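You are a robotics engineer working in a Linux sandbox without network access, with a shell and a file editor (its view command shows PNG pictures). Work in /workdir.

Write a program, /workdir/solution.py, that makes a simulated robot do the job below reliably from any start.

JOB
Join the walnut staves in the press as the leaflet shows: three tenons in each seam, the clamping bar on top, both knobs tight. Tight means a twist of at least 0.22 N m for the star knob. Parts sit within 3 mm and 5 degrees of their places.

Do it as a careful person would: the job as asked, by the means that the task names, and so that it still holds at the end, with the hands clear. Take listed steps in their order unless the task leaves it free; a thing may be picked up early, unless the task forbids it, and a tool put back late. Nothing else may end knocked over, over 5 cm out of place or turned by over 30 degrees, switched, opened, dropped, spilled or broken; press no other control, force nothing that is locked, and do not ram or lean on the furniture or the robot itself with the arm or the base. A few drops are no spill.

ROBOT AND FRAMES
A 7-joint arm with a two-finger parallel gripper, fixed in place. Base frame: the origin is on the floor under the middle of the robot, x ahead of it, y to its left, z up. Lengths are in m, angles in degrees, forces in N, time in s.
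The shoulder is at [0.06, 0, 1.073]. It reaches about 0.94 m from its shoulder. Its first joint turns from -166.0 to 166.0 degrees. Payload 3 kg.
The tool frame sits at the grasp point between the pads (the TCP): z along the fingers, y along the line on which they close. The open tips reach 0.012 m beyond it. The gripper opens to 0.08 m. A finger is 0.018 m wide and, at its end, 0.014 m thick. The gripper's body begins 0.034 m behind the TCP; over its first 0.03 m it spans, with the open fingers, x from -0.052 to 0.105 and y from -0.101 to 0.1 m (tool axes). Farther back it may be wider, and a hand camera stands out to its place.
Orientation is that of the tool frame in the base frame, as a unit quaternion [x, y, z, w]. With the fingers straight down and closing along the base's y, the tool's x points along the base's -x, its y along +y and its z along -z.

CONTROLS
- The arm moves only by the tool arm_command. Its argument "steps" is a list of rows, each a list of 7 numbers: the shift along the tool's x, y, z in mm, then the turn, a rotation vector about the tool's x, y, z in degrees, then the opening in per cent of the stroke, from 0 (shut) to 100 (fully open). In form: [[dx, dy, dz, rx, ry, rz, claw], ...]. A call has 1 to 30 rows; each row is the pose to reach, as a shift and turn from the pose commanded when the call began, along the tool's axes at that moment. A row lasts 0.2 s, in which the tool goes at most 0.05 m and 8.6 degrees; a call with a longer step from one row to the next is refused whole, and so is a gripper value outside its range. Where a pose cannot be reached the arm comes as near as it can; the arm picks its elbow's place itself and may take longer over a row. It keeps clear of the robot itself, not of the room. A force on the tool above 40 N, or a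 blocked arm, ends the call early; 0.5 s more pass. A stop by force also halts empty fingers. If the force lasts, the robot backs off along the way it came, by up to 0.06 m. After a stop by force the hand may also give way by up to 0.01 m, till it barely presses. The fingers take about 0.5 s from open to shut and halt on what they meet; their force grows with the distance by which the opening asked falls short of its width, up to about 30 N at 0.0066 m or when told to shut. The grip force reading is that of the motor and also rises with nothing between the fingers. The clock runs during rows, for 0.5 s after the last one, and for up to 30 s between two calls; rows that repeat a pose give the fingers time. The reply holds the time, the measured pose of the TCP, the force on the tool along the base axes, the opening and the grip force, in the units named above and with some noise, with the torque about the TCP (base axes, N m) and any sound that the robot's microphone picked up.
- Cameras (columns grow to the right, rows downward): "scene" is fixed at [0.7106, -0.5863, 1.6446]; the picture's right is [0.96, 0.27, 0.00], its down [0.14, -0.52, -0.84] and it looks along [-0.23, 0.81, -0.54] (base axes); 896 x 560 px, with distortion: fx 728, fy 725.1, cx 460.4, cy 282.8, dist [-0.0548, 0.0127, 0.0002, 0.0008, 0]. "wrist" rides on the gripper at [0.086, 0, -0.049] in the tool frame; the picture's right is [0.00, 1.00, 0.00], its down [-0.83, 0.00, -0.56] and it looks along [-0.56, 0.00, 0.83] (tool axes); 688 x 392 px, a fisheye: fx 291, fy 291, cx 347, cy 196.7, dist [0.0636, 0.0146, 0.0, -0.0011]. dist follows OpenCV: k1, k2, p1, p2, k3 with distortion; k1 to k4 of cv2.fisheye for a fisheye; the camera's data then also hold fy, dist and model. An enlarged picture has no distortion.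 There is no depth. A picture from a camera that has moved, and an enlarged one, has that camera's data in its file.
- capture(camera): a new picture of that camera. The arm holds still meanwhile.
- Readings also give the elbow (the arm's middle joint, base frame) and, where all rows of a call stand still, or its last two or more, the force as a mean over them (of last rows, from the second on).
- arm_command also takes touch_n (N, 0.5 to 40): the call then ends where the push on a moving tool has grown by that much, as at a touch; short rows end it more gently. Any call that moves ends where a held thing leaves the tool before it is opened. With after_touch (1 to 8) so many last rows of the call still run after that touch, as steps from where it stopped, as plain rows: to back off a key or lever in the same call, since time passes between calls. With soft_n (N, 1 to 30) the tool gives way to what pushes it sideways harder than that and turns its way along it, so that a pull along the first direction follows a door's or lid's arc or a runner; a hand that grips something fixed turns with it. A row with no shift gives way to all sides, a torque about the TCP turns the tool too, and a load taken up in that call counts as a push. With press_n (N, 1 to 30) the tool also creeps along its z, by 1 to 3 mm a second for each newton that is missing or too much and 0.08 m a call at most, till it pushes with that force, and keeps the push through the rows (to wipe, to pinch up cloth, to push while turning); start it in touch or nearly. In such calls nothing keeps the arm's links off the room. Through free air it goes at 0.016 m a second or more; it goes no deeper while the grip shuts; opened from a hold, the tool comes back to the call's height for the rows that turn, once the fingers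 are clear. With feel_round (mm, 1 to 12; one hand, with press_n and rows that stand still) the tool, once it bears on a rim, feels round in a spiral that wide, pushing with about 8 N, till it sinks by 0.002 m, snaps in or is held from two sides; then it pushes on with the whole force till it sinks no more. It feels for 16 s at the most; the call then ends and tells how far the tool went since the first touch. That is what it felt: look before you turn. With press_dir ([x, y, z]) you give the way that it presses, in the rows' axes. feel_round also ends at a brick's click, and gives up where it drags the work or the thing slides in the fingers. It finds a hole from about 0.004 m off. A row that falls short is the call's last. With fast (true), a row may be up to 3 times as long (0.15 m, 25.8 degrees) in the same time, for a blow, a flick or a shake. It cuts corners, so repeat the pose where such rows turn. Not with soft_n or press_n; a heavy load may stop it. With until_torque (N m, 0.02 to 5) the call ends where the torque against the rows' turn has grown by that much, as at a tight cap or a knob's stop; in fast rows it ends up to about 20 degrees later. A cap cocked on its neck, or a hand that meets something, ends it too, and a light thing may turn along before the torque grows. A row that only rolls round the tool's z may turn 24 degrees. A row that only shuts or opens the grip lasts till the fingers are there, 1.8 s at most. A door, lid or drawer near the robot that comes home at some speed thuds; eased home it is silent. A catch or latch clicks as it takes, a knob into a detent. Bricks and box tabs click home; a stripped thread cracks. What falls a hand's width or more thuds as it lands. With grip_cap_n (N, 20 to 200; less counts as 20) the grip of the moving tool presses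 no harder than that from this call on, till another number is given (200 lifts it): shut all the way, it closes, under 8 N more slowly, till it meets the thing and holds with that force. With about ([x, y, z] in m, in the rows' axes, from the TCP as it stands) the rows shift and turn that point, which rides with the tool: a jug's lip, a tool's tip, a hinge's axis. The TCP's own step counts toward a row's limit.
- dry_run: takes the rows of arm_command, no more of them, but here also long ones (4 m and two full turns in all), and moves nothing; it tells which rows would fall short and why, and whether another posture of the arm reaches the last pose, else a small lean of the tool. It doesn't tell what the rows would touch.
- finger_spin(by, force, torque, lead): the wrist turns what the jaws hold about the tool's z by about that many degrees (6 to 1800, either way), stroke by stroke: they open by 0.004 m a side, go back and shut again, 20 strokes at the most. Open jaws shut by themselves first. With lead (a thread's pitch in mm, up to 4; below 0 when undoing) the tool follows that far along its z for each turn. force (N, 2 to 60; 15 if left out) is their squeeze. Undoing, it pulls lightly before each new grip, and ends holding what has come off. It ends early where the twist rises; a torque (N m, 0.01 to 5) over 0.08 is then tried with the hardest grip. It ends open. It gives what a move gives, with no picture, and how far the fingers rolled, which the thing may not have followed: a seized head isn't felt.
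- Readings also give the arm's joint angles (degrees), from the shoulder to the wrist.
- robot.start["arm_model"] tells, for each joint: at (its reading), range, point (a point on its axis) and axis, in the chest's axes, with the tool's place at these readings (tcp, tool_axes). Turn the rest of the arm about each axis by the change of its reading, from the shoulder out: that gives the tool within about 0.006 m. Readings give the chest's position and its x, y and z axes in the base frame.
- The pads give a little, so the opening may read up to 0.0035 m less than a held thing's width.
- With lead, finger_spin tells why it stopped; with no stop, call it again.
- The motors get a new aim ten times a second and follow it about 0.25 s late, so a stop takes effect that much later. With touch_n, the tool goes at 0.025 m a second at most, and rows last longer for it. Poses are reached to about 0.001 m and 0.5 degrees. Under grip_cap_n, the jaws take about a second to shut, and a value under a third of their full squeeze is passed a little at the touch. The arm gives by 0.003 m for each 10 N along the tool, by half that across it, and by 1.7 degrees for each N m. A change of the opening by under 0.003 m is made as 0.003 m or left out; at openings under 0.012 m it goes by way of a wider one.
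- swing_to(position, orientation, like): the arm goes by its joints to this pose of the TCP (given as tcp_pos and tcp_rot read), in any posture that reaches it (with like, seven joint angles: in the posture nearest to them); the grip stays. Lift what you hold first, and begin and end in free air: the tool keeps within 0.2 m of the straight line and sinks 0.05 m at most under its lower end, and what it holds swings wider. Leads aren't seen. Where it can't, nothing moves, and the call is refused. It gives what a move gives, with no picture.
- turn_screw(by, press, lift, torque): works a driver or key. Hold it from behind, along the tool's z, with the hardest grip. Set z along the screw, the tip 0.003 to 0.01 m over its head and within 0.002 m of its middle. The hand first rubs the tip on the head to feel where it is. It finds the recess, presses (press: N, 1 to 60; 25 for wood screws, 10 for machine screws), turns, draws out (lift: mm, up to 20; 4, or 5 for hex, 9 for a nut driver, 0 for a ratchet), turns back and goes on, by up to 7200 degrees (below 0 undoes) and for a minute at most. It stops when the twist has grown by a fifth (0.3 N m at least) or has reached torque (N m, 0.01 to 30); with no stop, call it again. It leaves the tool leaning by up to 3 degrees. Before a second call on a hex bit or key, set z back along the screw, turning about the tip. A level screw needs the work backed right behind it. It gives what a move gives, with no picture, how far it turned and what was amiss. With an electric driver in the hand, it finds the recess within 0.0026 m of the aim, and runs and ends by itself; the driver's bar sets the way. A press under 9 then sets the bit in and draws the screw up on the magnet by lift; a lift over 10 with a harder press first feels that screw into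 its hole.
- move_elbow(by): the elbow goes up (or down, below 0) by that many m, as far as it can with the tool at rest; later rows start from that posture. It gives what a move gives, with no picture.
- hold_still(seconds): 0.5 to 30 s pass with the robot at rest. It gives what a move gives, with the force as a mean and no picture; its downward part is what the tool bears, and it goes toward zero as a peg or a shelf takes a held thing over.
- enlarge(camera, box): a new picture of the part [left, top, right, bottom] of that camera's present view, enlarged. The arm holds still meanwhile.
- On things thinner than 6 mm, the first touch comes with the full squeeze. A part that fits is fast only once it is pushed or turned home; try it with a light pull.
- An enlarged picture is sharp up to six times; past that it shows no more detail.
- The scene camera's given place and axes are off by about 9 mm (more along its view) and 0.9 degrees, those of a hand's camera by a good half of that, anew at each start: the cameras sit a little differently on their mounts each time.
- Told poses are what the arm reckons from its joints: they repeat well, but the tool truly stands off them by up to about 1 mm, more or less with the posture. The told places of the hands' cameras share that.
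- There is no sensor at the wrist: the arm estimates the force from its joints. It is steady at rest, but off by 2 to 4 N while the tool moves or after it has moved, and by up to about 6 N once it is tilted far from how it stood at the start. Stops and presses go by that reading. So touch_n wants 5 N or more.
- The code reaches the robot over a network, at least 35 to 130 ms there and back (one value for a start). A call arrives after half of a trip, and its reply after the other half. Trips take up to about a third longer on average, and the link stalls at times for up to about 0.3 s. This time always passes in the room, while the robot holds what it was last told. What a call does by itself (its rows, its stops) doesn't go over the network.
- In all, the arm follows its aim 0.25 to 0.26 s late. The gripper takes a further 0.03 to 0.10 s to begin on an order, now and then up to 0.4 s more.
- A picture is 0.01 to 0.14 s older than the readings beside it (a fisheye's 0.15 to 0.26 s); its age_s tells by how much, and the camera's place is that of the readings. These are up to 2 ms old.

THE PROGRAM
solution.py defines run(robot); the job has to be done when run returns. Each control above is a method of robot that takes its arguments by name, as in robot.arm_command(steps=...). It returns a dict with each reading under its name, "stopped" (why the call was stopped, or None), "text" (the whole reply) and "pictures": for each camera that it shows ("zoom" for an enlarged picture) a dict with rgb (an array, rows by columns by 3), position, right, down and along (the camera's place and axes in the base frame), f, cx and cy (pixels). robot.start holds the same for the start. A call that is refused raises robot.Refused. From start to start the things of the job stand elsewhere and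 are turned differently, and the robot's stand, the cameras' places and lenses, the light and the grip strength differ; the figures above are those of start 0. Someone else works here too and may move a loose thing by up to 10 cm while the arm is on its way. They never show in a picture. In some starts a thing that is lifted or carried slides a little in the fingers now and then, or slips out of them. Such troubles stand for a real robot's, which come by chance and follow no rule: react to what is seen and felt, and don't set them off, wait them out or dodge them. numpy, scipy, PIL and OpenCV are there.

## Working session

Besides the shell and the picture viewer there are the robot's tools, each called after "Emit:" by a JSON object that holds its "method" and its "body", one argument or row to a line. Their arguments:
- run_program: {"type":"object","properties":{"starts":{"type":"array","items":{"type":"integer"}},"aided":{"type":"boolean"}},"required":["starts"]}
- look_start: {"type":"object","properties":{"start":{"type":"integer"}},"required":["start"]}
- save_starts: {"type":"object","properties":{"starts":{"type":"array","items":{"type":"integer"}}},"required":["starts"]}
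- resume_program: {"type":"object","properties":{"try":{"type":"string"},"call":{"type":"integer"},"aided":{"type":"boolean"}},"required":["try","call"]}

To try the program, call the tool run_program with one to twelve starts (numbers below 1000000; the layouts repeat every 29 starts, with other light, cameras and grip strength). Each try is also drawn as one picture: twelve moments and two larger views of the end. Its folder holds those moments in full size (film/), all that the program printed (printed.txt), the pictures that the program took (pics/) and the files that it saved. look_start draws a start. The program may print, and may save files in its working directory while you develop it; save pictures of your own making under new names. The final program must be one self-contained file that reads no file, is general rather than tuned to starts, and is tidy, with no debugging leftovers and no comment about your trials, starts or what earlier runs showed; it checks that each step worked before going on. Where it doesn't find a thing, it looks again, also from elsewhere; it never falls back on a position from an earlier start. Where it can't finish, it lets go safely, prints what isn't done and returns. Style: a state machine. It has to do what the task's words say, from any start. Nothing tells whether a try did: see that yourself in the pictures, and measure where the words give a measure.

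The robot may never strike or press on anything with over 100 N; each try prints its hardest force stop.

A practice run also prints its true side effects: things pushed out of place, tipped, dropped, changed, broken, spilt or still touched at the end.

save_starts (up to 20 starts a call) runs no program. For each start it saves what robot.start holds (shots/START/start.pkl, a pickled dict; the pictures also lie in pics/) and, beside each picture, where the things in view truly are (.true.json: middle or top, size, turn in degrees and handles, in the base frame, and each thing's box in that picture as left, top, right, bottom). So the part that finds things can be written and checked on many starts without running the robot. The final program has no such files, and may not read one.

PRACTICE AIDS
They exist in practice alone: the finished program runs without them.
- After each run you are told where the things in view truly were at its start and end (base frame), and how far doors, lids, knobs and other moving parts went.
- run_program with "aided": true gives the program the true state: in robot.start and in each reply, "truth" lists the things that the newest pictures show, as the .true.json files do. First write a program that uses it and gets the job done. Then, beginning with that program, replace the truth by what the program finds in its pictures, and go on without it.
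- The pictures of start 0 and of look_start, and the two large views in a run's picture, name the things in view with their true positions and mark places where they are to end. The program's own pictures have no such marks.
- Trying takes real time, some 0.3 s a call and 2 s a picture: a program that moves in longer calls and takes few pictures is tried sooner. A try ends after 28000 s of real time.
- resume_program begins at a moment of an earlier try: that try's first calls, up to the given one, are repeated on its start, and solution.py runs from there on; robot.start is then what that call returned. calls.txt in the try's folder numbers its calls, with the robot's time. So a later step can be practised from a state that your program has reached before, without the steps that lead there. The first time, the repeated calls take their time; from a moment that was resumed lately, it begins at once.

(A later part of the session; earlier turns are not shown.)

```bash
cd /workdir && cat src/00_head.py src/10_geometry.py src/20_shapes.py src/25_parts.py
```

```text
"""Joins four walnut staves in the press, with three tenons in each seam, the bar and two knobs.

Every part is found by fitting its edges to enlarged pictures of the wrist camera, whose mount is
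calibrated on the press. A state machine fetches, carries, seats and checks one part after the other.
Lengths are in metres and angles in degrees; a pose is a 4 x 4 matrix.
"""
import functools
import itertools
import math

import cv2
import numpy as np
from scipy.spatial.transform import Rotation

MM = 0.001


# ---------------------------------------------------------------- poses

UP = np.array([0.0, 0.0, 1.0])


def unit(v):
    v = np.asarray(v, float)
    return v / np.maximum(np.linalg.norm(v, axis=-1, keepdims=True), 1e-12)


def wrap(degrees, period=360.0):
    return (degrees + period / 2) % period - period / 2


def shift(x=0.0, y=0.0, z=0.0):
    pose = np.eye(4)
    pose[:3, 3] = x, y, z
    return pose


def turn(x=0.0, y=0.0, z=0.0):
    """The pose turned by a rotation vector in degrees."""
    pose = np.eye(4)
    pose[:3, :3] = Rotation.from_rotvec([x, y, z], degrees=True).as_matrix()
    return pose


def inverse(pose):
    back = np.eye(4)
    back[:3, :3] = pose[:3, :3].T
    back[:3, 3] = -pose[:3, :3].T @ pose[:3, 3]
    return back


def apply(pose, points):
    return np.asarray(points, float) @ pose[:3, :3].T + pose[:3, 3]


def twist_of(pose):
    """Shift (m) and rotation vector (degrees) of a pose, as six numbers."""
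    return np.r_[pose[:3, 3], Rotation.from_matrix(pose[:3, :3]).as_rotvec(degrees=True)]


def from_twist(twist):
    return shift(*twist[:3]) @ turn(*twist[3:])


def yaw_of(pose):
    return math.degrees(math.atan2(pose[1, 0], pose[0, 0]))


def lean_of(pose):
    """The angle between a pose's z axis and straight up."""
    return math.degrees(math.acos(np.clip(pose[2, 2], -1, 1)))


def upright(x, y, z, yaw):
    return shift(x, y, z) @ turn(z=yaw)


def raised(pose, height):
    return shift(z=height) @ pose


def at_height(pose, z):
    return raised(pose, z - pose[2, 3])


FINGERS_DOWN = turn(x=180)
# ---------------------------------------------------------------- the parts' shapes


class Shape:
    """Edge samples of a part, in its own frame, and boxes that stand for its bulk."""

    def __init__(self):
        self.point, self.tangent, self.face_a, self.face_b = (np.zeros((0, 3)) for _ in range(4))
        self.round, self.weight, self.tag = np.zeros(0), np.zeros(0), np.zeros(0, "U12")
        self.solids = np.zeros((0, 2, 3))

    @property
    def radius(self):
        return float(np.linalg.norm(self.point, axis=1).max())

    def bulk(self):
        """Boxes that enclose the part."""
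        return np.array([[self.point.min(axis=0), self.point.max(axis=0)]])

    def add(self, point, tangent, face_a, face_b, weight=1.0, tag="", round_by=0.0):
        fields = dict(point=point, tangent=tangent, face_a=face_a, face_b=face_b, weight=weight, tag=tag, round=round_by)
        for name, value in fields.items():
            old = getattr(self, name)
            setattr(self, name, np.concatenate([old, np.broadcast_to(value, (len(point), *old.shape[1:]))]))

    def line(self, start, end, face_a, face_b, spacing, **how):
        """An edge between two faces, given by their normals."""
        start, end = np.array(start, float), np.array(end, float)
        count = max(2, int(np.linalg.norm(end - start) / spacing + 0.37))
        share = (np.arange(count) + 1.0) / (count + 1)
        self.add(start + share[:, None] * (end - start), unit(end - start), face_a, face_b, **how)

    def loop(self, outline, z, face, wall=None, **how):
        """A closed curve of (x, y) points at a height, between a face (None: an upright one) and a chamfer.

        wall is 1 for a chamfer that faces up, -1 for one that faces down, and None at a hole's rim.
        """
        points = np.column_stack([outline, np.full(len(outline), z)])
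        tangent = unit(np.roll(points, -1, axis=0) - np.roll(points, 1, axis=0))
        outward = np.cross(tangent, UP)
        self.add(points, tangent, outward if face is None else face, face if wall is None else unit(outward + wall * UP), **how)

    def column(self, x, y, low, high, radius, spacing, outward=(0, 0, 0), **how):
        """The two outlines of an upright cylinder, or of the half of it that faces outward."""
        for side in (1, -1):
            self.line((x, y, low), (x, y, high), outward, outward, spacing, round_by=side * radius, **how)

    def solid(self, low, high, inset=0.3 * MM):
        box = np.array([np.minimum(low, high) + inset, np.maximum(low, high) - inset])
        self.solids = np.concatenate([self.solids, box[None]])

    def box(self, low, high, spacing, foot=1.0, bevel=0.0, **how):
        """A box's twelve edges; foot weighs the four lowest ones."""
        corners, axes = np.array([low, high], float), np.eye(3)
        weight = how.pop("weight", 1.0)
        for a, b, c in ((0, 1, 2), (1, 2, 0), (2, 0, 1)):
            for i, j in itertools.product((0, 1), repeat=2):
                ends = corners.copy()
                ends[:, b], ends[:, c] = corners[i, b], corners[j, c]
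                face_a, face_b = axes[b] * (2 * i - 1), axes[c] * (2 * j - 1)
                lowest = face_a[2] + face_b[2] < 0
                if foot or not lowest:
                    self.line(*(ends - bevel * (face_a + face_b)), face_a, face_b, spacing,
                              weight=weight * (foot if lowest else 1), **how)
        self.solid(low, high, 0.3 * MM + bevel)

    def facing(self, eye):
        """The samples that face an eye, and where they are."""
        sight = unit(eye - self.point)
        sideways = unit(np.cross(self.tangent, sight)) * np.sign(self.round)[:, None]
        sharp = np.maximum(np.sum(self.face_a * sight, axis=1), np.sum(self.face_b * sight, axis=1)) > 0.08
        index = np.flatnonzero(np.where(self.round == 0, sharp, np.sum(sideways * self.face_a, axis=1) >= 0))
        return index, (self.point + sideways * np.abs(self.round)[:, None])[index]


def circle(radius, count, x=0.0, y=0.0):
    angle = np.arange(count) * 2 * np.pi / count
    return np.column_stack([x + radius * np.cos(angle), y + radius * np.sin(angle)])


def stadium(length, width, count, x=0.0, y=0.0):
    """An oblong with round ends, along x; count points to each end and side."""
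    half, radius = (length - width) / 2, width / 2
    angle = (np.arange(count) + 0.5) * np.pi / count - np.pi / 2
    end = np.column_stack([half + radius * np.cos(angle), radius * np.sin(angle)])
    side = np.column_stack([half - 2 * half * (np.arange(count) + 0.5) / count, np.full(count, radius)])
    return np.vstack([end, side, -end, -side]) + [x, y]


TABLE = 0.740
STAVE_LENGTH, STAVE_THICKNESS, STAVE_HEIGHT = 300 * MM, 24 * MM, 56 * MM
MORTISE_PITCH, MORTISE_LENGTH, MORTISE_WIDTH = 100 * MM, 23.2 * MM, 8.2 * MM
TENON_WIDTH, TENON_THICKNESS, TENON_LENGTH, TENON_CHAMFER = 21.8 * MM, 8 * MM, 40 * MM, 1.3 * MM
TENON_OUT = 19.2 * MM
RACK_LENGTH, RACK_WIDTH, RACK_HEIGHT = 127.6 * MM, 139.6 * MM, 24 * MM
RACK_PITCH_X, RACK_PITCH_Y, RACK_TENON_TOP = 41.75 * MM, 47.7 * MM, 28 * MM
BAR_LENGTH, BAR_WIDTH, BAR_HEIGHT, BAR_HOLE = 390 * MM, 32.1 * MM, 22 * MM, 5 * MM
PRESS_LENGTH, PRESS_WIDTH, PRESS_HEIGHT = 409.4 * MM, 100 * MM, 18 * MM
CHEEK_FROM, CHEEK_TO, CHEEK_INNER, CHEEK_OUTER, CHEEK_HEIGHT = 70 * MM, 120 * MM, 12.3 * MM, 34.35 * MM, 20.2 * MM
STOP_INNER, STOP_OUTER, STOP_SIDE, STOP_HEIGHT = 150.6 * MM, 163.6 * MM, 20 * MM, 12.1 * MM
SCREW_X, SCREW_Y, SCREW_HEAD = 187.9 * MM, 34.9 * MM, 4.05 * MM
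ROD_PLACE, ROD_RADIUS, ROD_HEIGHT, ROD_TIP = 174 * MM, 3.95 * MM, 260.5 * MM, 2.95 * MM
KNOB_MEAN, KNOB_LOBE, KNOB_CHAMFER = 18.4 * MM, 2.33 * MM, 1.3 * MM
KNOB_HEIGHT, KNOB_STAR, KNOB_HOLE = 23 * MM, 13.1 * MM, 4.25 * MM
LEAFLET_WIDTH, LEAFLET_HEIGHT, LEAFLET_GRID, LEAFLET_RISE = 420 * MM, 299 * MM, 271 * MM, 60.0


def stave_shape(mortised=True):
    """The frame of every part lies in the middle of its top face, with x along it."""
    shape = Shape()
    x, y = STAVE_LENGTH / 2, STAVE_THICKNESS / 2
    shape.box((-x, -y, -STAVE_HEIGHT), (x, y, 0), 4 * MM, foot=0.5)
    for place in (-MORTISE_PITCH, 0, MORTISE_PITCH) if mortised else ():
        shape.loop(stadium(MORTISE_LENGTH, MORTISE_WIDTH, 7, place), 0, UP, tag="mortise")
    return shape


def bar_shape():
    shape = Shape()
    x, y = BAR_LENGTH / 2, BAR_WIDTH / 2
    shape.box((-x, -y, -BAR_HEIGHT), (x, y, 0), 5 * MM, foot=0.5, bevel=0.2 * MM)
    for place in (-ROD_PLACE, ROD_PLACE):
        shape.loop(circle(BAR_HOLE, 20, place), 0, UP, tag="hole")
    return shape


def tenon_shape():
    shape = Shape()
    radius, half, cut = TENON_THICKNESS / 2, (TENON_WIDTH - TENON_THICKNESS) / 2, TENON_CHAMFER
    for z, way in ((0, 1), (-TENON_LENGTH, -1)):
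        shape.loop(stadium(TENON_WIDTH - 2 * cut, TENON_THICKNESS - 2 * cut, 9), z, way * UP, wall=way, tag="end")
        shape.loop(stadium(TENON_WIDTH, TENON_THICKNESS, 9), z - way * cut, None, wall=way, tag="end")
    for side in (1, -1):
        shape.column(side * half, 0, -TENON_LENGTH + cut, -cut, radius, 1.5 * MM, outward=(side, 0, 0))
    shape.solid((-half - 0.7 * radius, -0.7 * radius, -TENON_LENGTH), (half + 0.7 * radius, 0.7 * radius, 0), cut / 2)
    shape.solid((-half, -radius, cut - TENON_LENGTH), (half, radius, -cut))
    return shape


def rack_shape():
    shape = Shape()
    x, y = RACK_LENGTH / 2, RACK_WIDTH / 2
    shape.box((-x, -y, -RACK_HEIGHT), (x, y, 0), 3 * MM, foot=0.5, bevel=0.2 * MM)
    return shape


def rack_slots():
    """The poses of the tenons in the rack's frame."""
    return [shift(i * RACK_PITCH_X, j * RACK_PITCH_Y, RACK_TENON_TOP) for i in (-1, 0, 1) for j in (-1, 0, 1)]


def press_shape():
    """The press's frame lies in the middle of its bed, where the first stave stands."""
    shape = Shape()
    x, y = PRESS_LENGTH / 2, PRESS_WIDTH / 2
    shape.box((-x, -y, 0.8 * MM - PRESS_HEIGHT), (x, y, 0), 4 * MM, foot=0.5, bevel=0.2 * MM)
    for end in (1, -1):
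        blocks = [((STOP_INNER, -STOP_SIDE, 0), (STOP_OUTER, STOP_SIDE, STOP_HEIGHT))]
        for side in (1, -1):
            blocks.append(((CHEEK_FROM, side * CHEEK_INNER, 0), (CHEEK_TO, side * CHEEK_OUTER, CHEEK_HEIGHT)))
            shape.loop(circle(SCREW_HEAD, 12, end * SCREW_X, side * SCREW_Y), 0.3 * MM, UP)
        for block in np.array(blocks) * [end, 1, 1]:
            shape.box(block.min(axis=0), block.max(axis=0), 4 * MM, weight=0.5, tag="block")
        rod, top = end * ROD_PLACE, ROD_HEIGHT - ROD_RADIUS + ROD_TIP
        shape.column(rod, 0, 15 * MM, top - 40 * MM, ROD_RADIUS, 8 * MM, weight=0.5, tag="rod")
        shape.column(rod, 0, top - 40 * MM, top, ROD_RADIUS, 2 * MM, tag="rod")
        shape.loop(circle(ROD_TIP, 20, rod), ROD_HEIGHT, UP, tag="tip")
        shape.solid((rod - 2.8 * MM, -2.8 * MM, 0), (rod + 2.8 * MM, 2.8 * MM, top))
    is_rod = shape.solids[:, 1, 2] > ROD_HEIGHT / 2
    shape.bulk = shape.solids + np.where(is_rod, 1.5 * MM, 0.3 * MM)[:, None, None] * [[-1], [1]]
    return shape


def leaflet_shape():
    """The leaning board with its printed grid. Its frame lies in the middle of its foot, with y up the page."""
    shape = Shape()
    x, y, rim = LEAFLET_WIDTH / 2, LEAFLET_HEIGHT, 7 * MM
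    for across in (-x, x):
        shape.line((across, 0, 0), (across, y, 0), UP, UP, 5 * MM)
    for up in (0, y):
        shape.line((-x, up, 0), (x, up, 0), UP, UP, 5 * MM)
    for across in np.linspace(rim - x, x - rim, 5)[1:-1]:
        shape.line((across, rim, 0), (across, LEAFLET_GRID, 0), UP, UP, 8 * MM, weight=0.6)
    for up in np.linspace(rim, LEAFLET_GRID, 4)[1:]:
        shape.line((rim - x, up, 0), (x - rim, up, 0), UP, UP, 8 * MM, weight=0.6)
    shape.solid((-x, 0, -4 * MM), (x, y, -1 * MM))
    shape.bulk = np.array([[(-x - 3 * MM, 0, -0.12), (x + 3 * MM, y, 3 * MM)]])
    return shape


def knob_shape():
    """A lobe points along x."""
    shape = Shape()
    angle = (np.arange(72) + 0.5) * 2 * np.pi / 72
    radius = KNOB_MEAN + KNOB_LOBE * np.cos(6 * angle)
    ray = np.column_stack([np.cos(angle), np.sin(angle)])
    for z, way in ((0, 1), (-KNOB_STAR, -1)):
        shape.loop(ray * (radius - KNOB_CHAMFER)[:, None], z, way * UP, wall=way, weight=0.6)
        shape.loop(ray * radius[:, None], z - way * KNOB_CHAMFER, None, wall=way, weight=0.6)
    shape.loop(circle(KNOB_HOLE, 24), 0, UP, weight=2.0, tag="hole")
    for x, y in ((14 * MM, 6 * MM), (11 * MM, 14 * MM)):
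        shape.solid((-x, -y, -KNOB_STAR), (x, y, 0))
    shape.solid((-7 * MM, -7 * MM, -KNOB_HEIGHT), (7 * MM, 7 * MM, -KNOB_STAR))
    shape.bulk = np.array([[(*shape.point.min(axis=0)[:2], -KNOB_HEIGHT), shape.point.max(axis=0)]])
    return shape


def hand_blocks(opening):
    """Boxes in the tool frame around the hand's body and its fingers."""
    gap = opening / 2
    boxes = [((-0.022, -0.103, -0.105), (0.022, 0.103, -0.034))]
    for side in (1, -1):
        for inner, outer, front, back in ((-0.0006, 0.015, 0.012, -0.011), (0.005, 0.023, -0.009, -0.022),
                                          (0.012, 0.029, -0.020, -0.034)):
            y = sorted([side * (gap + inner), side * (gap + outer)])
            boxes.append(((-0.010, y[0], back), (0.010, y[1], front)))
    return np.array(boxes)


HAND_EXTRAS = np.array([((0.066, -0.018, -0.080), (0.112, 0.018, -0.034)),      # the camera
                        ((0.020, -0.010, -0.110), (0.080, 0.010, -0.060)),      # its stalk
                        ((-0.052, -0.018, -0.100), (-0.020, 0.018, -0.045)),    # the box opposite
                        ((-0.030, -0.116, -0.150), (0.030, 0.116, -0.065))])    # cable and buttons
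```

```bash
cd /workdir && cat src/30_vision.py src/40_arm.py
```

```text
# ---------------------------------------------------------------- pictures and edge fitting


class Lens:
    """A camera's projection, as told in a picture's data."""

    def __init__(self, picture):
        self.focal = np.array([picture["f"], picture.get("fy", picture["f"])], float)
        self.centre = np.array([picture["cx"], picture["cy"]], float)
        self.model = picture.get("model")
        self.dist = picture.get("dist")
        self.size = np.array(picture["rgb"].shape[1::-1], float)

    def project(self, points):
        """Pixels of points in the camera's frame; what is behind the camera lands far outside."""
        depth = points[..., 2:]
        flat = points[..., :2] / np.maximum(depth, 1e-4)
        radius = np.maximum(np.linalg.norm(flat, axis=-1, keepdims=True), 1e-9)
        if self.model == "fisheye":
            angle = np.arctan(radius)
            flat = flat / radius * angle * np.polyval([*self.dist[3::-1], 1], angle ** 2)
        elif self.model == "radial":
            flat = flat * np.polyval([self.dist[1], self.dist[0], 1], np.minimum(radius, 1.2) ** 2)
        return np.where(depth > 0.005, flat * self.focal + self.centre - PIXEL_MIDDLE, -1e4)

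    def inside(self, pixels, margin=0.0):
        return np.all((pixels >= margin) & (pixels <= self.size - 1 - margin), axis=-1)


class Mount:
    """How a camera truly sits, relative to its told place. The wrist camera's told place is in_tool."""

    def __init__(self, spread, in_tool=None):
        self.error = np.eye(4)
        self.spread = np.array(spread, float)
        self.in_tool = in_tool


def told_pose(picture):
    pose = shift(*picture["position"])
    pose[:3, :3] = Rotation.from_matrix(np.column_stack([picture[k] for k in ("right", "down", "along")])).as_matrix()
    return pose


class View:
    """A picture, with the pose of its camera and that of the hand, which hides part of it."""

    def __init__(self, picture, mount, tool, opening):
        self.rgb = picture["rgb"]
        self.lens = Lens(picture)
        self.mount, self.opening = mount, opening
        self.on_wrist = mount.in_tool is not None
        self.told, self.tool = told_pose(picture), tool.copy()
        if self.on_wrist:
            self.tool[:3, :3] = self.told[:3, :3] @ mount.in_tool[:3, :3].T
            self.told = self.tool @ mount.in_tool
        self.slack = np.eye(4)
        self.blurred = {}

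    @property
    def pose(self):
        return self.told @ self.slack @ self.mount.error

    def pixels(self, points):
        return self.lens.project(apply(inverse(self.pose), points))

    def tool_in_camera(self):
        return inverse(self.mount.in_tool @ self.mount.error) if self.on_wrist else inverse(self.pose) @ self.tool

    def in_camera(self, body):
        """The body's pose in the camera's frame."""
        return (self.tool_in_camera() if body.held else inverse(self.pose)) @ body.pose

    def sees(self, points, bodies=()):
        """Which points of the base frame are in the picture and not hidden."""
        points = apply(inverse(self.pose), points)
        seen = self.lens.inside(self.lens.project(points), 2)
        seen[seen] = ~self.hidden(points[seen], bodies)
        return seen

    def contrast_image(self, blur):
        """Brightness and two colour differences, all as logarithms, so that light and cast matter little."""
        if blur not in self.blurred:
            smooth = cv2.GaussianBlur(self.rgb.astype(np.float32), (0, 0), blur)
            self.blurred[blur] = cv2.transform(np.log(smooth + 40), CONTRAST_AXES)
        return self.blurred[blur]

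    def hidden(self, points, bodies):
        """Which points, given in the camera's frame, lie behind one of the bodies or the hand."""
        blocks = [(self.in_camera(body), body.shape.solids) for body in bodies]
        blocks.append((self.tool_in_camera(), hand_blocks(self.opening)))
        hidden = np.zeros(len(points), bool)
        for pose, solids in blocks:
            back = inverse(pose)
            hidden |= segments_hit(back[:3, 3], apply(back, points), solids)
        return hidden


PIXEL_MIDDLE = 0.5
CONTRAST_AXES = np.array([[0.33, 0.34, 0.33], [2.0, -2.0, 0.0], [0.6, 0.6, -1.2]], np.float32)


def segments_hit(origin, ends, solids):
    """Which of the lines from the origin to the ends pass through one of the boxes (low, high)."""
    way = ends - origin
    rate = 1 / np.where(np.abs(way) < 1e-9, 1e-9, way).T
    enter, leave = 0.0, 1.0
    for axis in range(3):
        first, second = (np.outer(solids[:, side, axis] - origin[axis], rate[axis]) for side in (0, 1))
        enter, leave = np.maximum(enter, np.minimum(first, second)), np.minimum(leave, np.maximum(first, second))
    return np.any(enter < leave, axis=0)


def sample(image, pixels):
    """Bilinear samples of an image at an array of pixels with two leading axes."""
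    return cv2.remap(image, np.clip(pixels, -1e4, 1e4).astype(np.float32), None, cv2.INTER_LINEAR,
                     borderMode=cv2.BORDER_REPLICATE)


class Body:
    """A shape at a pose: in the base frame or, while it is held, in the tool frame."""

    def __init__(self, shape, pose, held=False):
        self.shape, self.pose, self.held = shape, pose, held


class EdgeScan:
    """The contrast across every visible edge sample of a body in one undistorted view."""

    STEPS = 16

    def __init__(self, view, body, others, reach):
        self.view, self.body = view, body
        pose = view.in_camera(body)
        self.index, local = body.shape.facing(inverse(pose)[:3, 3])
        points = apply(pose, local)
        pixels = view.lens.project(points)
        ahead = view.lens.project(points + 1e-4 * body.shape.tangent[self.index] @ pose[:3, :3].T) - pixels
        scale = view.lens.focal[0] / np.maximum(points[:, 2], 0.005)
        keep = view.lens.inside(pixels, 4) & (np.linalg.norm(ahead, axis=1) > 0.2e-4 * scale)
        keep[keep] = ~view.hidden(points[keep], [body, *others])
        self.index, self.count = self.index[keep], int(keep.sum())
        if not self.count:
            return
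        local, points, pixels, along, self.scale = local[keep], points[keep], pixels[keep], unit(ahead[keep]), scale[keep]
        across = along[:, ::-1] * [1, -1]
        self.weight = body.shape.weight[self.index]
        self.step = np.clip(reach * self.scale / self.STEPS, 0.5, 6.0)
        self.measure(pixels, along, across)
        slope = np.column_stack([across, -np.sum(across * points[:, :2], axis=1) / points[:, 2]]) * self.scale[:, None]
        in_body = slope @ pose[:3, :3]
        self.by_body = np.hstack([in_body, np.radians(np.cross(local, in_body))])
        self.by_camera = -np.hstack([slope, np.radians(np.cross(points, slope))])

    def measure(self, pixels, along, across):
        step = float(np.median(self.step))
        image = self.view.contrast_image(0.7 if step < 1 else 1.2 if step < 2.2 else 2.4)
        offsets = np.arange(-self.STEPS - 2, self.STEPS + 3) * self.step[:, None]
        line = pixels[:, None] + offsets[..., None] * across[:, None]
        stride = max(1.2, step) * along[:, None]
        profile = sum(sample(image, line + k * stride) for k in (-1, 0, 1)) / 3
        change = np.linalg.norm(profile[:, 2:] - profile[:, :-2], axis=2)
        if step < 1:
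            change *= (1 / step) ** 0.5
        self.change = change
        middle = change[:, 1:-1]
        self.peak = (middle >= change[:, :-2]) & (middle > change[:, 2:])
        self.strength = middle ** 2 / (middle ** 2 + EDGE_CONTRAST ** 2)

    def response(self, moves):
        """How well the edges match after each of the given twists of the body."""
        ridge = cv2.GaussianBlur(np.where(self.peak, self.strength, 0).astype(np.float32), (5, 1), 1.0)
        column = np.rint(self.by_body @ moves.T / self.step[:, None]).astype(int) + self.STEPS
        found = np.take_along_axis(ridge, np.clip(column, 0, 2 * self.STEPS), axis=1)
        return self.weight @ np.where((column >= 0) & (column <= 2 * self.STEPS), found, 0)

    def nearest(self, expected, width):
        """The offset (pixels) and strength of the likeliest edge near the expected offsets."""
        offsets = np.arange(-self.STEPS, self.STEPS + 1) * self.step[:, None]
        merit = self.peak * self.strength * np.exp(-0.5 * ((offsets - expected[:, None]) / width[:, None]) ** 2)
        rows, best = np.arange(self.count), np.argmax(merit, axis=1)
        before, here, after = (self.change[rows, best + k] for k in (0, 1, 2))
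        fine = np.clip(0.5 * (before - after) / np.minimum(before - 2 * here + after, -1e-9), -0.5, 0.5)
        return offsets[rows, best] + fine * self.step, self.strength[rows, best] * (merit[rows, best] > 1e-6)

    def noise(self):
        return np.hypot(np.maximum(0.6, 0.5 * self.step), 0.08 * MM * self.scale)

    def matched(self, tolerance):
        """Which samples have a clear edge within the tolerance (or a pixel)."""
        width = np.maximum(1.0, tolerance * self.scale)
        offset, strength = self.nearest(np.zeros(self.count), width)
        return (np.abs(offset) < width) & (strength > 0.3)


EDGE_CONTRAST = 0.035
SAMPLE_SHARE = 0.2


def scan_all(bodies, views, others, reach):
    scans = [EdgeScan(view, body, [b for b in (*bodies, *others) if b is not body], reach)
             for view in views for body in bodies]
    return [scan for scan in scans if scan.count]


def search(body, views, spread, others=()):
    """Moves the body to where its edges match best within about twice the spread (a twist)."""
    spread = np.array(spread, float)
    reach = 2.2 * (spread[:3].max() + math.radians(spread[3:].max()) * body.shape.radius)
    scans = scan_all([body], views, others, reach)
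    if not scans:
        return
    dice = np.random.default_rng(0)
    seeds = np.zeros((1, 6))
    for size, count in ((1.0, 2400), (0.3, 900), (0.1, 600), (0.04, 300)):
        moves = np.vstack([seeds, seeds[dice.integers(len(seeds), size=count)] + dice.normal(size=(count, 6)) * spread * size])
        merit = sum(scan.response(moves) for scan in scans)
        merit = merit * (1 - 0.01 * np.sum((moves / np.maximum(spread, 1e-9)) ** 2, axis=1))
        seeds = moves[np.argsort(-merit)[:max(1, int(30 * size))]]
    body.pose = body.pose @ from_twist(seeds[0])


def refine(priors, views, others=(), reaches=(2 * MM, 1 * MM, 0.6 * MM), mount=None, slack=None):
    """Least-squares fit of bodies to the edges in the views.

    priors maps each body to (expected pose, spread). With a mount, that is fitted too; with a slack
    (a spread), so is each view's own error.
    """
    bodies = list(priors)
    unknowns = [(body, "pose", *priors[body]) for body in bodies]
    if mount:
        unknowns.append((mount, "error", np.eye(4), mount.spread))
    if slack is not None:
        unknowns += [(view, "slack", np.eye(4), slack) for view in views]
    place = {id(owner): slice(6 * k, 6 * k + 6) for k, (owner, *_) in enumerate(unknowns)}
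    stiffness = np.concatenate([np.array(spread, float) for *_, spread in unknowns]) ** -2.0
    for reach in reaches:
        scans = scan_all(bodies, views, others, reach)
        slopes = []
        for scan in scans:
            slope = np.zeros((scan.count, len(stiffness)))
            slope[:, place[id(scan.body)]] = scan.by_body
            for owner in (scan.view.mount, None if scan.body.held and scan.view.on_wrist else scan.view):
                if id(owner) in place:
                    slope[:, place[id(owner)]] = scan.by_camera
            slopes.append(slope)
        off = np.concatenate([twist_of(inverse(expected) @ getattr(owner, name)) for owner, name, expected, _ in unknowns])
        move = np.zeros(len(stiffness))
        for share in (0.5, 0.35, 0.25, 0.15, 0.1):
            normal, pull = np.diag(stiffness), -stiffness * off
            for scan, slope in zip(scans, slopes):
                noise = scan.noise()
                width = np.maximum(share * reach * scan.scale, 1.5 * noise)
                offset, strength = scan.nearest(slope @ move, width)
                weight = SAMPLE_SHARE * scan.weight * strength / noise ** 2 / (1 + ((offset - slope @ move) / width) ** 2) ** 2
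                normal = normal + slope.T @ (weight[:, None] * slope)
                pull = pull + slope.T @ (weight * offset)
            move = np.linalg.solve(normal, pull)
        for owner, name, *_ in unknowns:
            setattr(owner, name, getattr(owner, name) @ from_twist(move[place[id(owner)]]))


def agreement(body, views, others=(), tag=None, tolerance=0.35 * MM):
    """The share of the body's visible edge samples (of one tag, if given) that the views confirm, and their number."""
    good = total = count = 0
    for scan in scan_all([body], views, others, 1.5 * MM):
        weight = scan.weight * (True if tag is None else body.shape.tag[scan.index] == tag)
        good, total, count = good + weight @ scan.matched(tolerance), total + weight.sum(), count + np.count_nonzero(weight)
    return good / max(total, 1e-9), count




def lock_on(view, body, spread):
    """Gives the view the slack with which the body appears where the picture shows it."""
    seen = Body(body.shape, body.pose.copy())
    search(seen, [view], spread)
    refine({seen: (seen.pose.copy(), [10 * MM] * 3 + [0.7, 0.7, 2.0])}, [view], reaches=(3 * MM, 1.5 * MM))
    view.slack = inverse(view.told) @ body.pose @ inverse(seen.pose) @ view.pose @ inverse(view.mount.error)
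# ---------------------------------------------------------------- the arm


class Trouble(Exception):
    """A step did not work out; the state machine decides what follows."""


STRIDE, TURN_STRIDE = 0.044, 7.6


def paced(path, stride):
    """Poses along a path (a function of 0 to 1), at most a stride apart, that start and end gently."""
    shares = np.linspace(0, 1, 13)
    marks = [path(share) for share in shares]
    steps = np.array([twist_of(inverse(a) @ b) for a, b in zip(marks, marks[1:])])
    cost = np.maximum(np.linalg.norm(steps[:, :3], axis=1) / stride, np.linalg.norm(steps[:, 3:], axis=1) / TURN_STRIDE)
    spent = np.r_[0, np.cumsum(cost + 1e-6)]
    for count in itertools.count(1):
        pace = np.minimum(1, (np.minimum(np.arange(count), np.arange(count)[::-1]) + 0.8) / 2.4)
        if pace.sum() >= spent[-1]:
            return [path(share) for share in np.interp(np.cumsum(pace) / pace.sum() * spent[-1], spent, shares)]


def straight(start, goal, stride=STRIDE):
    twist = twist_of(inverse(start) @ goal)
    return paced(lambda share: start @ from_twist(twist * share), stride)


class Chain:
    """The arm's kinematics, for postures with the elbow up."""

    LIMIT_MARGIN = np.array([5, 5, 5, 0, 5, 5, 4], float)
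    ELBOW_RANGE = (46.0, 173.0)
    FREE = [0, 1, 3, 4, 5, 6]

    def __init__(self, start):
        model = start["arm_model"]
        chest = shift(*start["chest position"])
        chest[:3, :3] = np.array(start["chest axes"]).T
        self.at = np.array(model["at"], float)
        self.low, self.high = np.array(model["range"], float).T + [self.LIMIT_MARGIN, -self.LIMIT_MARGIN]
        self.low[3], self.high[3] = self.ELBOW_RANGE
        self.point = apply(chest, model["point"])
        self.axis = unit(model["axis"]) @ chest[:3, :3].T
        tool = shift(*model["tcp"])
        tool[:3, :3] = Rotation.from_matrix(np.array(model["tool_axes"]).T).as_matrix()
        self.tool = chest @ tool
        self.shoulder = self.point[0]

    def place(self, joints):
        """The tool's pose, and each joint's point and axis."""
        turns = Rotation.from_rotvec(self.axis * (joints - self.at)[:, None], degrees=True).as_matrix()
        pose, points, axes = np.eye(4), np.zeros((7, 3)), np.zeros((7, 3))
        for k in range(7):
            points[k], axes[k] = pose[:3, :3] @ self.point[k] + pose[:3, 3], pose[:3, :3] @ self.axis[k]
            link = np.eye(4)
            link[:3, :3], link[:3, 3] = turns[k], self.point[k] - turns[k] @ self.point[k]
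            pose = pose @ link
        return pose @ self.tool, points, axes

    def polar(self, point):
        """A point's bearing from the shoulder, its distance from it on the level, and its height."""
        x, y = point[:2] - self.shoulder[:2]
        return np.array([math.degrees(math.atan2(y, x)), math.hypot(x, y), point[2]])

    def from_polar(self, bearing, distance, height):
        return np.array([self.shoulder[0] + distance * math.cos(math.radians(bearing)),
                         self.shoulder[1] + distance * math.sin(math.radians(bearing)), height])

    def may_reach(self, pose):
        """A quick test of the wrist's distance from the shoulder."""
        crown = pose[:3, 3] - 0.21 * pose[:3, 2] - self.shoulder
        along = crown @ pose[:3, 2]
        return math.hypot(*crown[:2]) > 0.15 and math.hypot(math.sqrt(crown @ crown - along ** 2) - 0.088, along) < 0.715

    def solve(self, pose):
        """The joint angles for a tool pose, or None if it is out of comfortable reach."""
        if not self.may_reach(pose):
            return None
        bearing, distance, _ = self.polar(pose[:3, 3] - 0.21 * pose[:3, 2])
        joints = np.array([bearing, 150 * (distance - 0.5), 0, 205 - 165 * distance, 0, 55, self.roll(pose)])
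        for _ in range(14):
            tool, points, axes = self.place(joints)
            error = np.r_[pose[:3, 3] - tool[:3, 3], 0.3 * Rotation.from_matrix(pose[:3, :3] @ tool[:3, :3].T).as_rotvec()]
            if np.linalg.norm(error) < 1 * MM:
                return joints if np.all((joints >= self.low) & (joints <= self.high)) else None
            slope = np.hstack([np.cross(axes, tool[:3, 3] - points), 0.3 * axes])[self.FREE]
            step = np.degrees(np.linalg.solve(slope @ slope.T + 1e-4 * np.eye(6), slope @ error))
            joints[self.FREE] += step * min(1.0, 25 / np.abs(step).max())
        return None

    def roll(self, pose):
        """Roughly the angle of the last joint at a tool pose."""
        return wrap(self.polar(pose[:3, 3] - 0.21 * pose[:3, 2])[0] - yaw_of(pose) + 225) - 45

    def sweep(self, start, goal, round_shoulder=False):
        """A way on which the hand turns in the sense that its last joint allows."""
        first, last = self.polar(start[:3, 3]), self.polar(goal[:3, 3])
        estimate = last[0] - first[0] - (self.roll(goal) - self.roll(start))
        spin = estimate + wrap(yaw_of(goal) - yaw_of(start) - estimate)
        tilt = twist_of(inverse(start) @ turn(z=-spin) @ goal)[3:]

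        def path(share):
            pose = turn(z=spin * share) @ start @ turn(*(tilt * share))
            pose[:3, 3] = (self.from_polar(*(first + (last - first) * share)) if round_shoulder
                           else start[:3, 3] + (goal[:3, 3] - start[:3, 3]) * share)
            return pose

        return paced(path, STRIDE)

    def within_reach(self, pose):
        """The pose, drawn toward the shoulder as far as need be; None if that does not help."""
        bearing, distance, height = self.polar(pose[:3, 3])
        pose = pose.copy()
        for nearer in np.arange(0, 0.3, 0.015):
            pose[:3, 3] = self.from_polar(bearing, distance - nearer, height)
            if self.solve(pose) is not None:
                return pose
        return None

    def limbs(self, joints):
        """Capsules (start, end, radius) around the wrist and the forearm."""
        tool, points, axes = self.place(joints)
        elbow, wrist, sideways = points[3], points[5], axes[5]
        flange, crown = apply(tool, [(0, 0, -0.13), (0, 0, -0.25)])
        return [(flange, crown, 0.047), ((flange + 2 * crown) / 3, wrist, 0.052),
                (wrist, wrist + 0.085 * sideways, 0.055),
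                (wrist + 0.08 * sideways, wrist - 0.22 * axes[4] + 0.03 * sideways, 0.045),
                (wrist - 0.22 * axes[4], elbow, 0.065)]


class Arm:
    """Moves the tool to poses of the base frame and keeps the newest readings."""

    FULL_OPENING = 0.08
    ROWS = 30

    def __init__(self, robot):
        self.robot = robot
        self.chain = Chain(robot.start)
        self.note(robot.start)
        self.opening = self.width

    def note(self, reply):
        self.reply = reply
        self.pose = shift(*reply["tcp_pos"])
        self.pose[:3, :3] = Rotation.from_quat(reply["tcp_rot"]).as_matrix()
        self.joints = np.array(reply["joint angles"], float)
        self.force = np.array(reply.get("mean force", reply["force"]), float)
        self.width = reply["width"]
        self.stopped = reply["stopped"]

    def command(self, moves, **options):
        """One call, through poses given in the tool's frame as it stands."""
        claw = 100 * min(max(self.opening / self.FULL_OPENING, 0.0), 1.0)
        rows = [[*(twist[:3] / MM), *twist[3:], claw] for twist in map(twist_of, moves)]
        self.note(self.robot.arm_command(steps=np.round(rows, 3).tolist(), **options))

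    def follow(self, poses, rest=0, **options):
        """Goes through the poses, one to a row, and rests for some rows. Tells whether it came to the end."""
        poses = [self.pose, *poses, *[poses[-1]] * rest]
        while len(poses) > 1:
            back = inverse(poses[0])
            moves = [back @ pose for pose in poses[1:self.ROWS + 1]]
            moves = list(itertools.takewhile(lambda move: np.trace(move[:3, :3]) > -0.9, moves))
            self.command(moves, **options)
            if self.stopped:
                return False
            poses = poses[len(moves):]
        return True

    def move(self, *goals, rest=0, stride=STRIDE):
        """Straight moves through free air."""
        legs = zip([self.pose, *goals], goals)
        self.run_freely([pose for start, goal in legs for pose in straight(start, goal, stride)], rest)

    def raise_elbow(self):
        """Brings the arm back to the posture that the planner reckons with, while the tool stays."""
        joints = self.chain.solve(self.pose)
        if joints is not None and np.linalg.norm(self.chain.place(joints)[1][3] - self.chain.place(self.joints)[1][3]) > 0.02:
            self.note(self.robot.swing_to(position=self.pose[:3, 3].tolist(), like=joints.tolist(),
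                                          orientation=Rotation.from_matrix(self.pose[:3, :3]).as_quat().tolist()))

    def run_freely(self, poses, rest):
        if not self.follow(poses, rest):
            raise Trouble(f"the arm was stopped: {self.stopped}")

    def rest(self, rows=2):
        if rows:
            self.command([np.eye(4)] * rows)

    def set_opening(self, opening, rows=2):
        self.opening = opening
        self.rest(rows)
```

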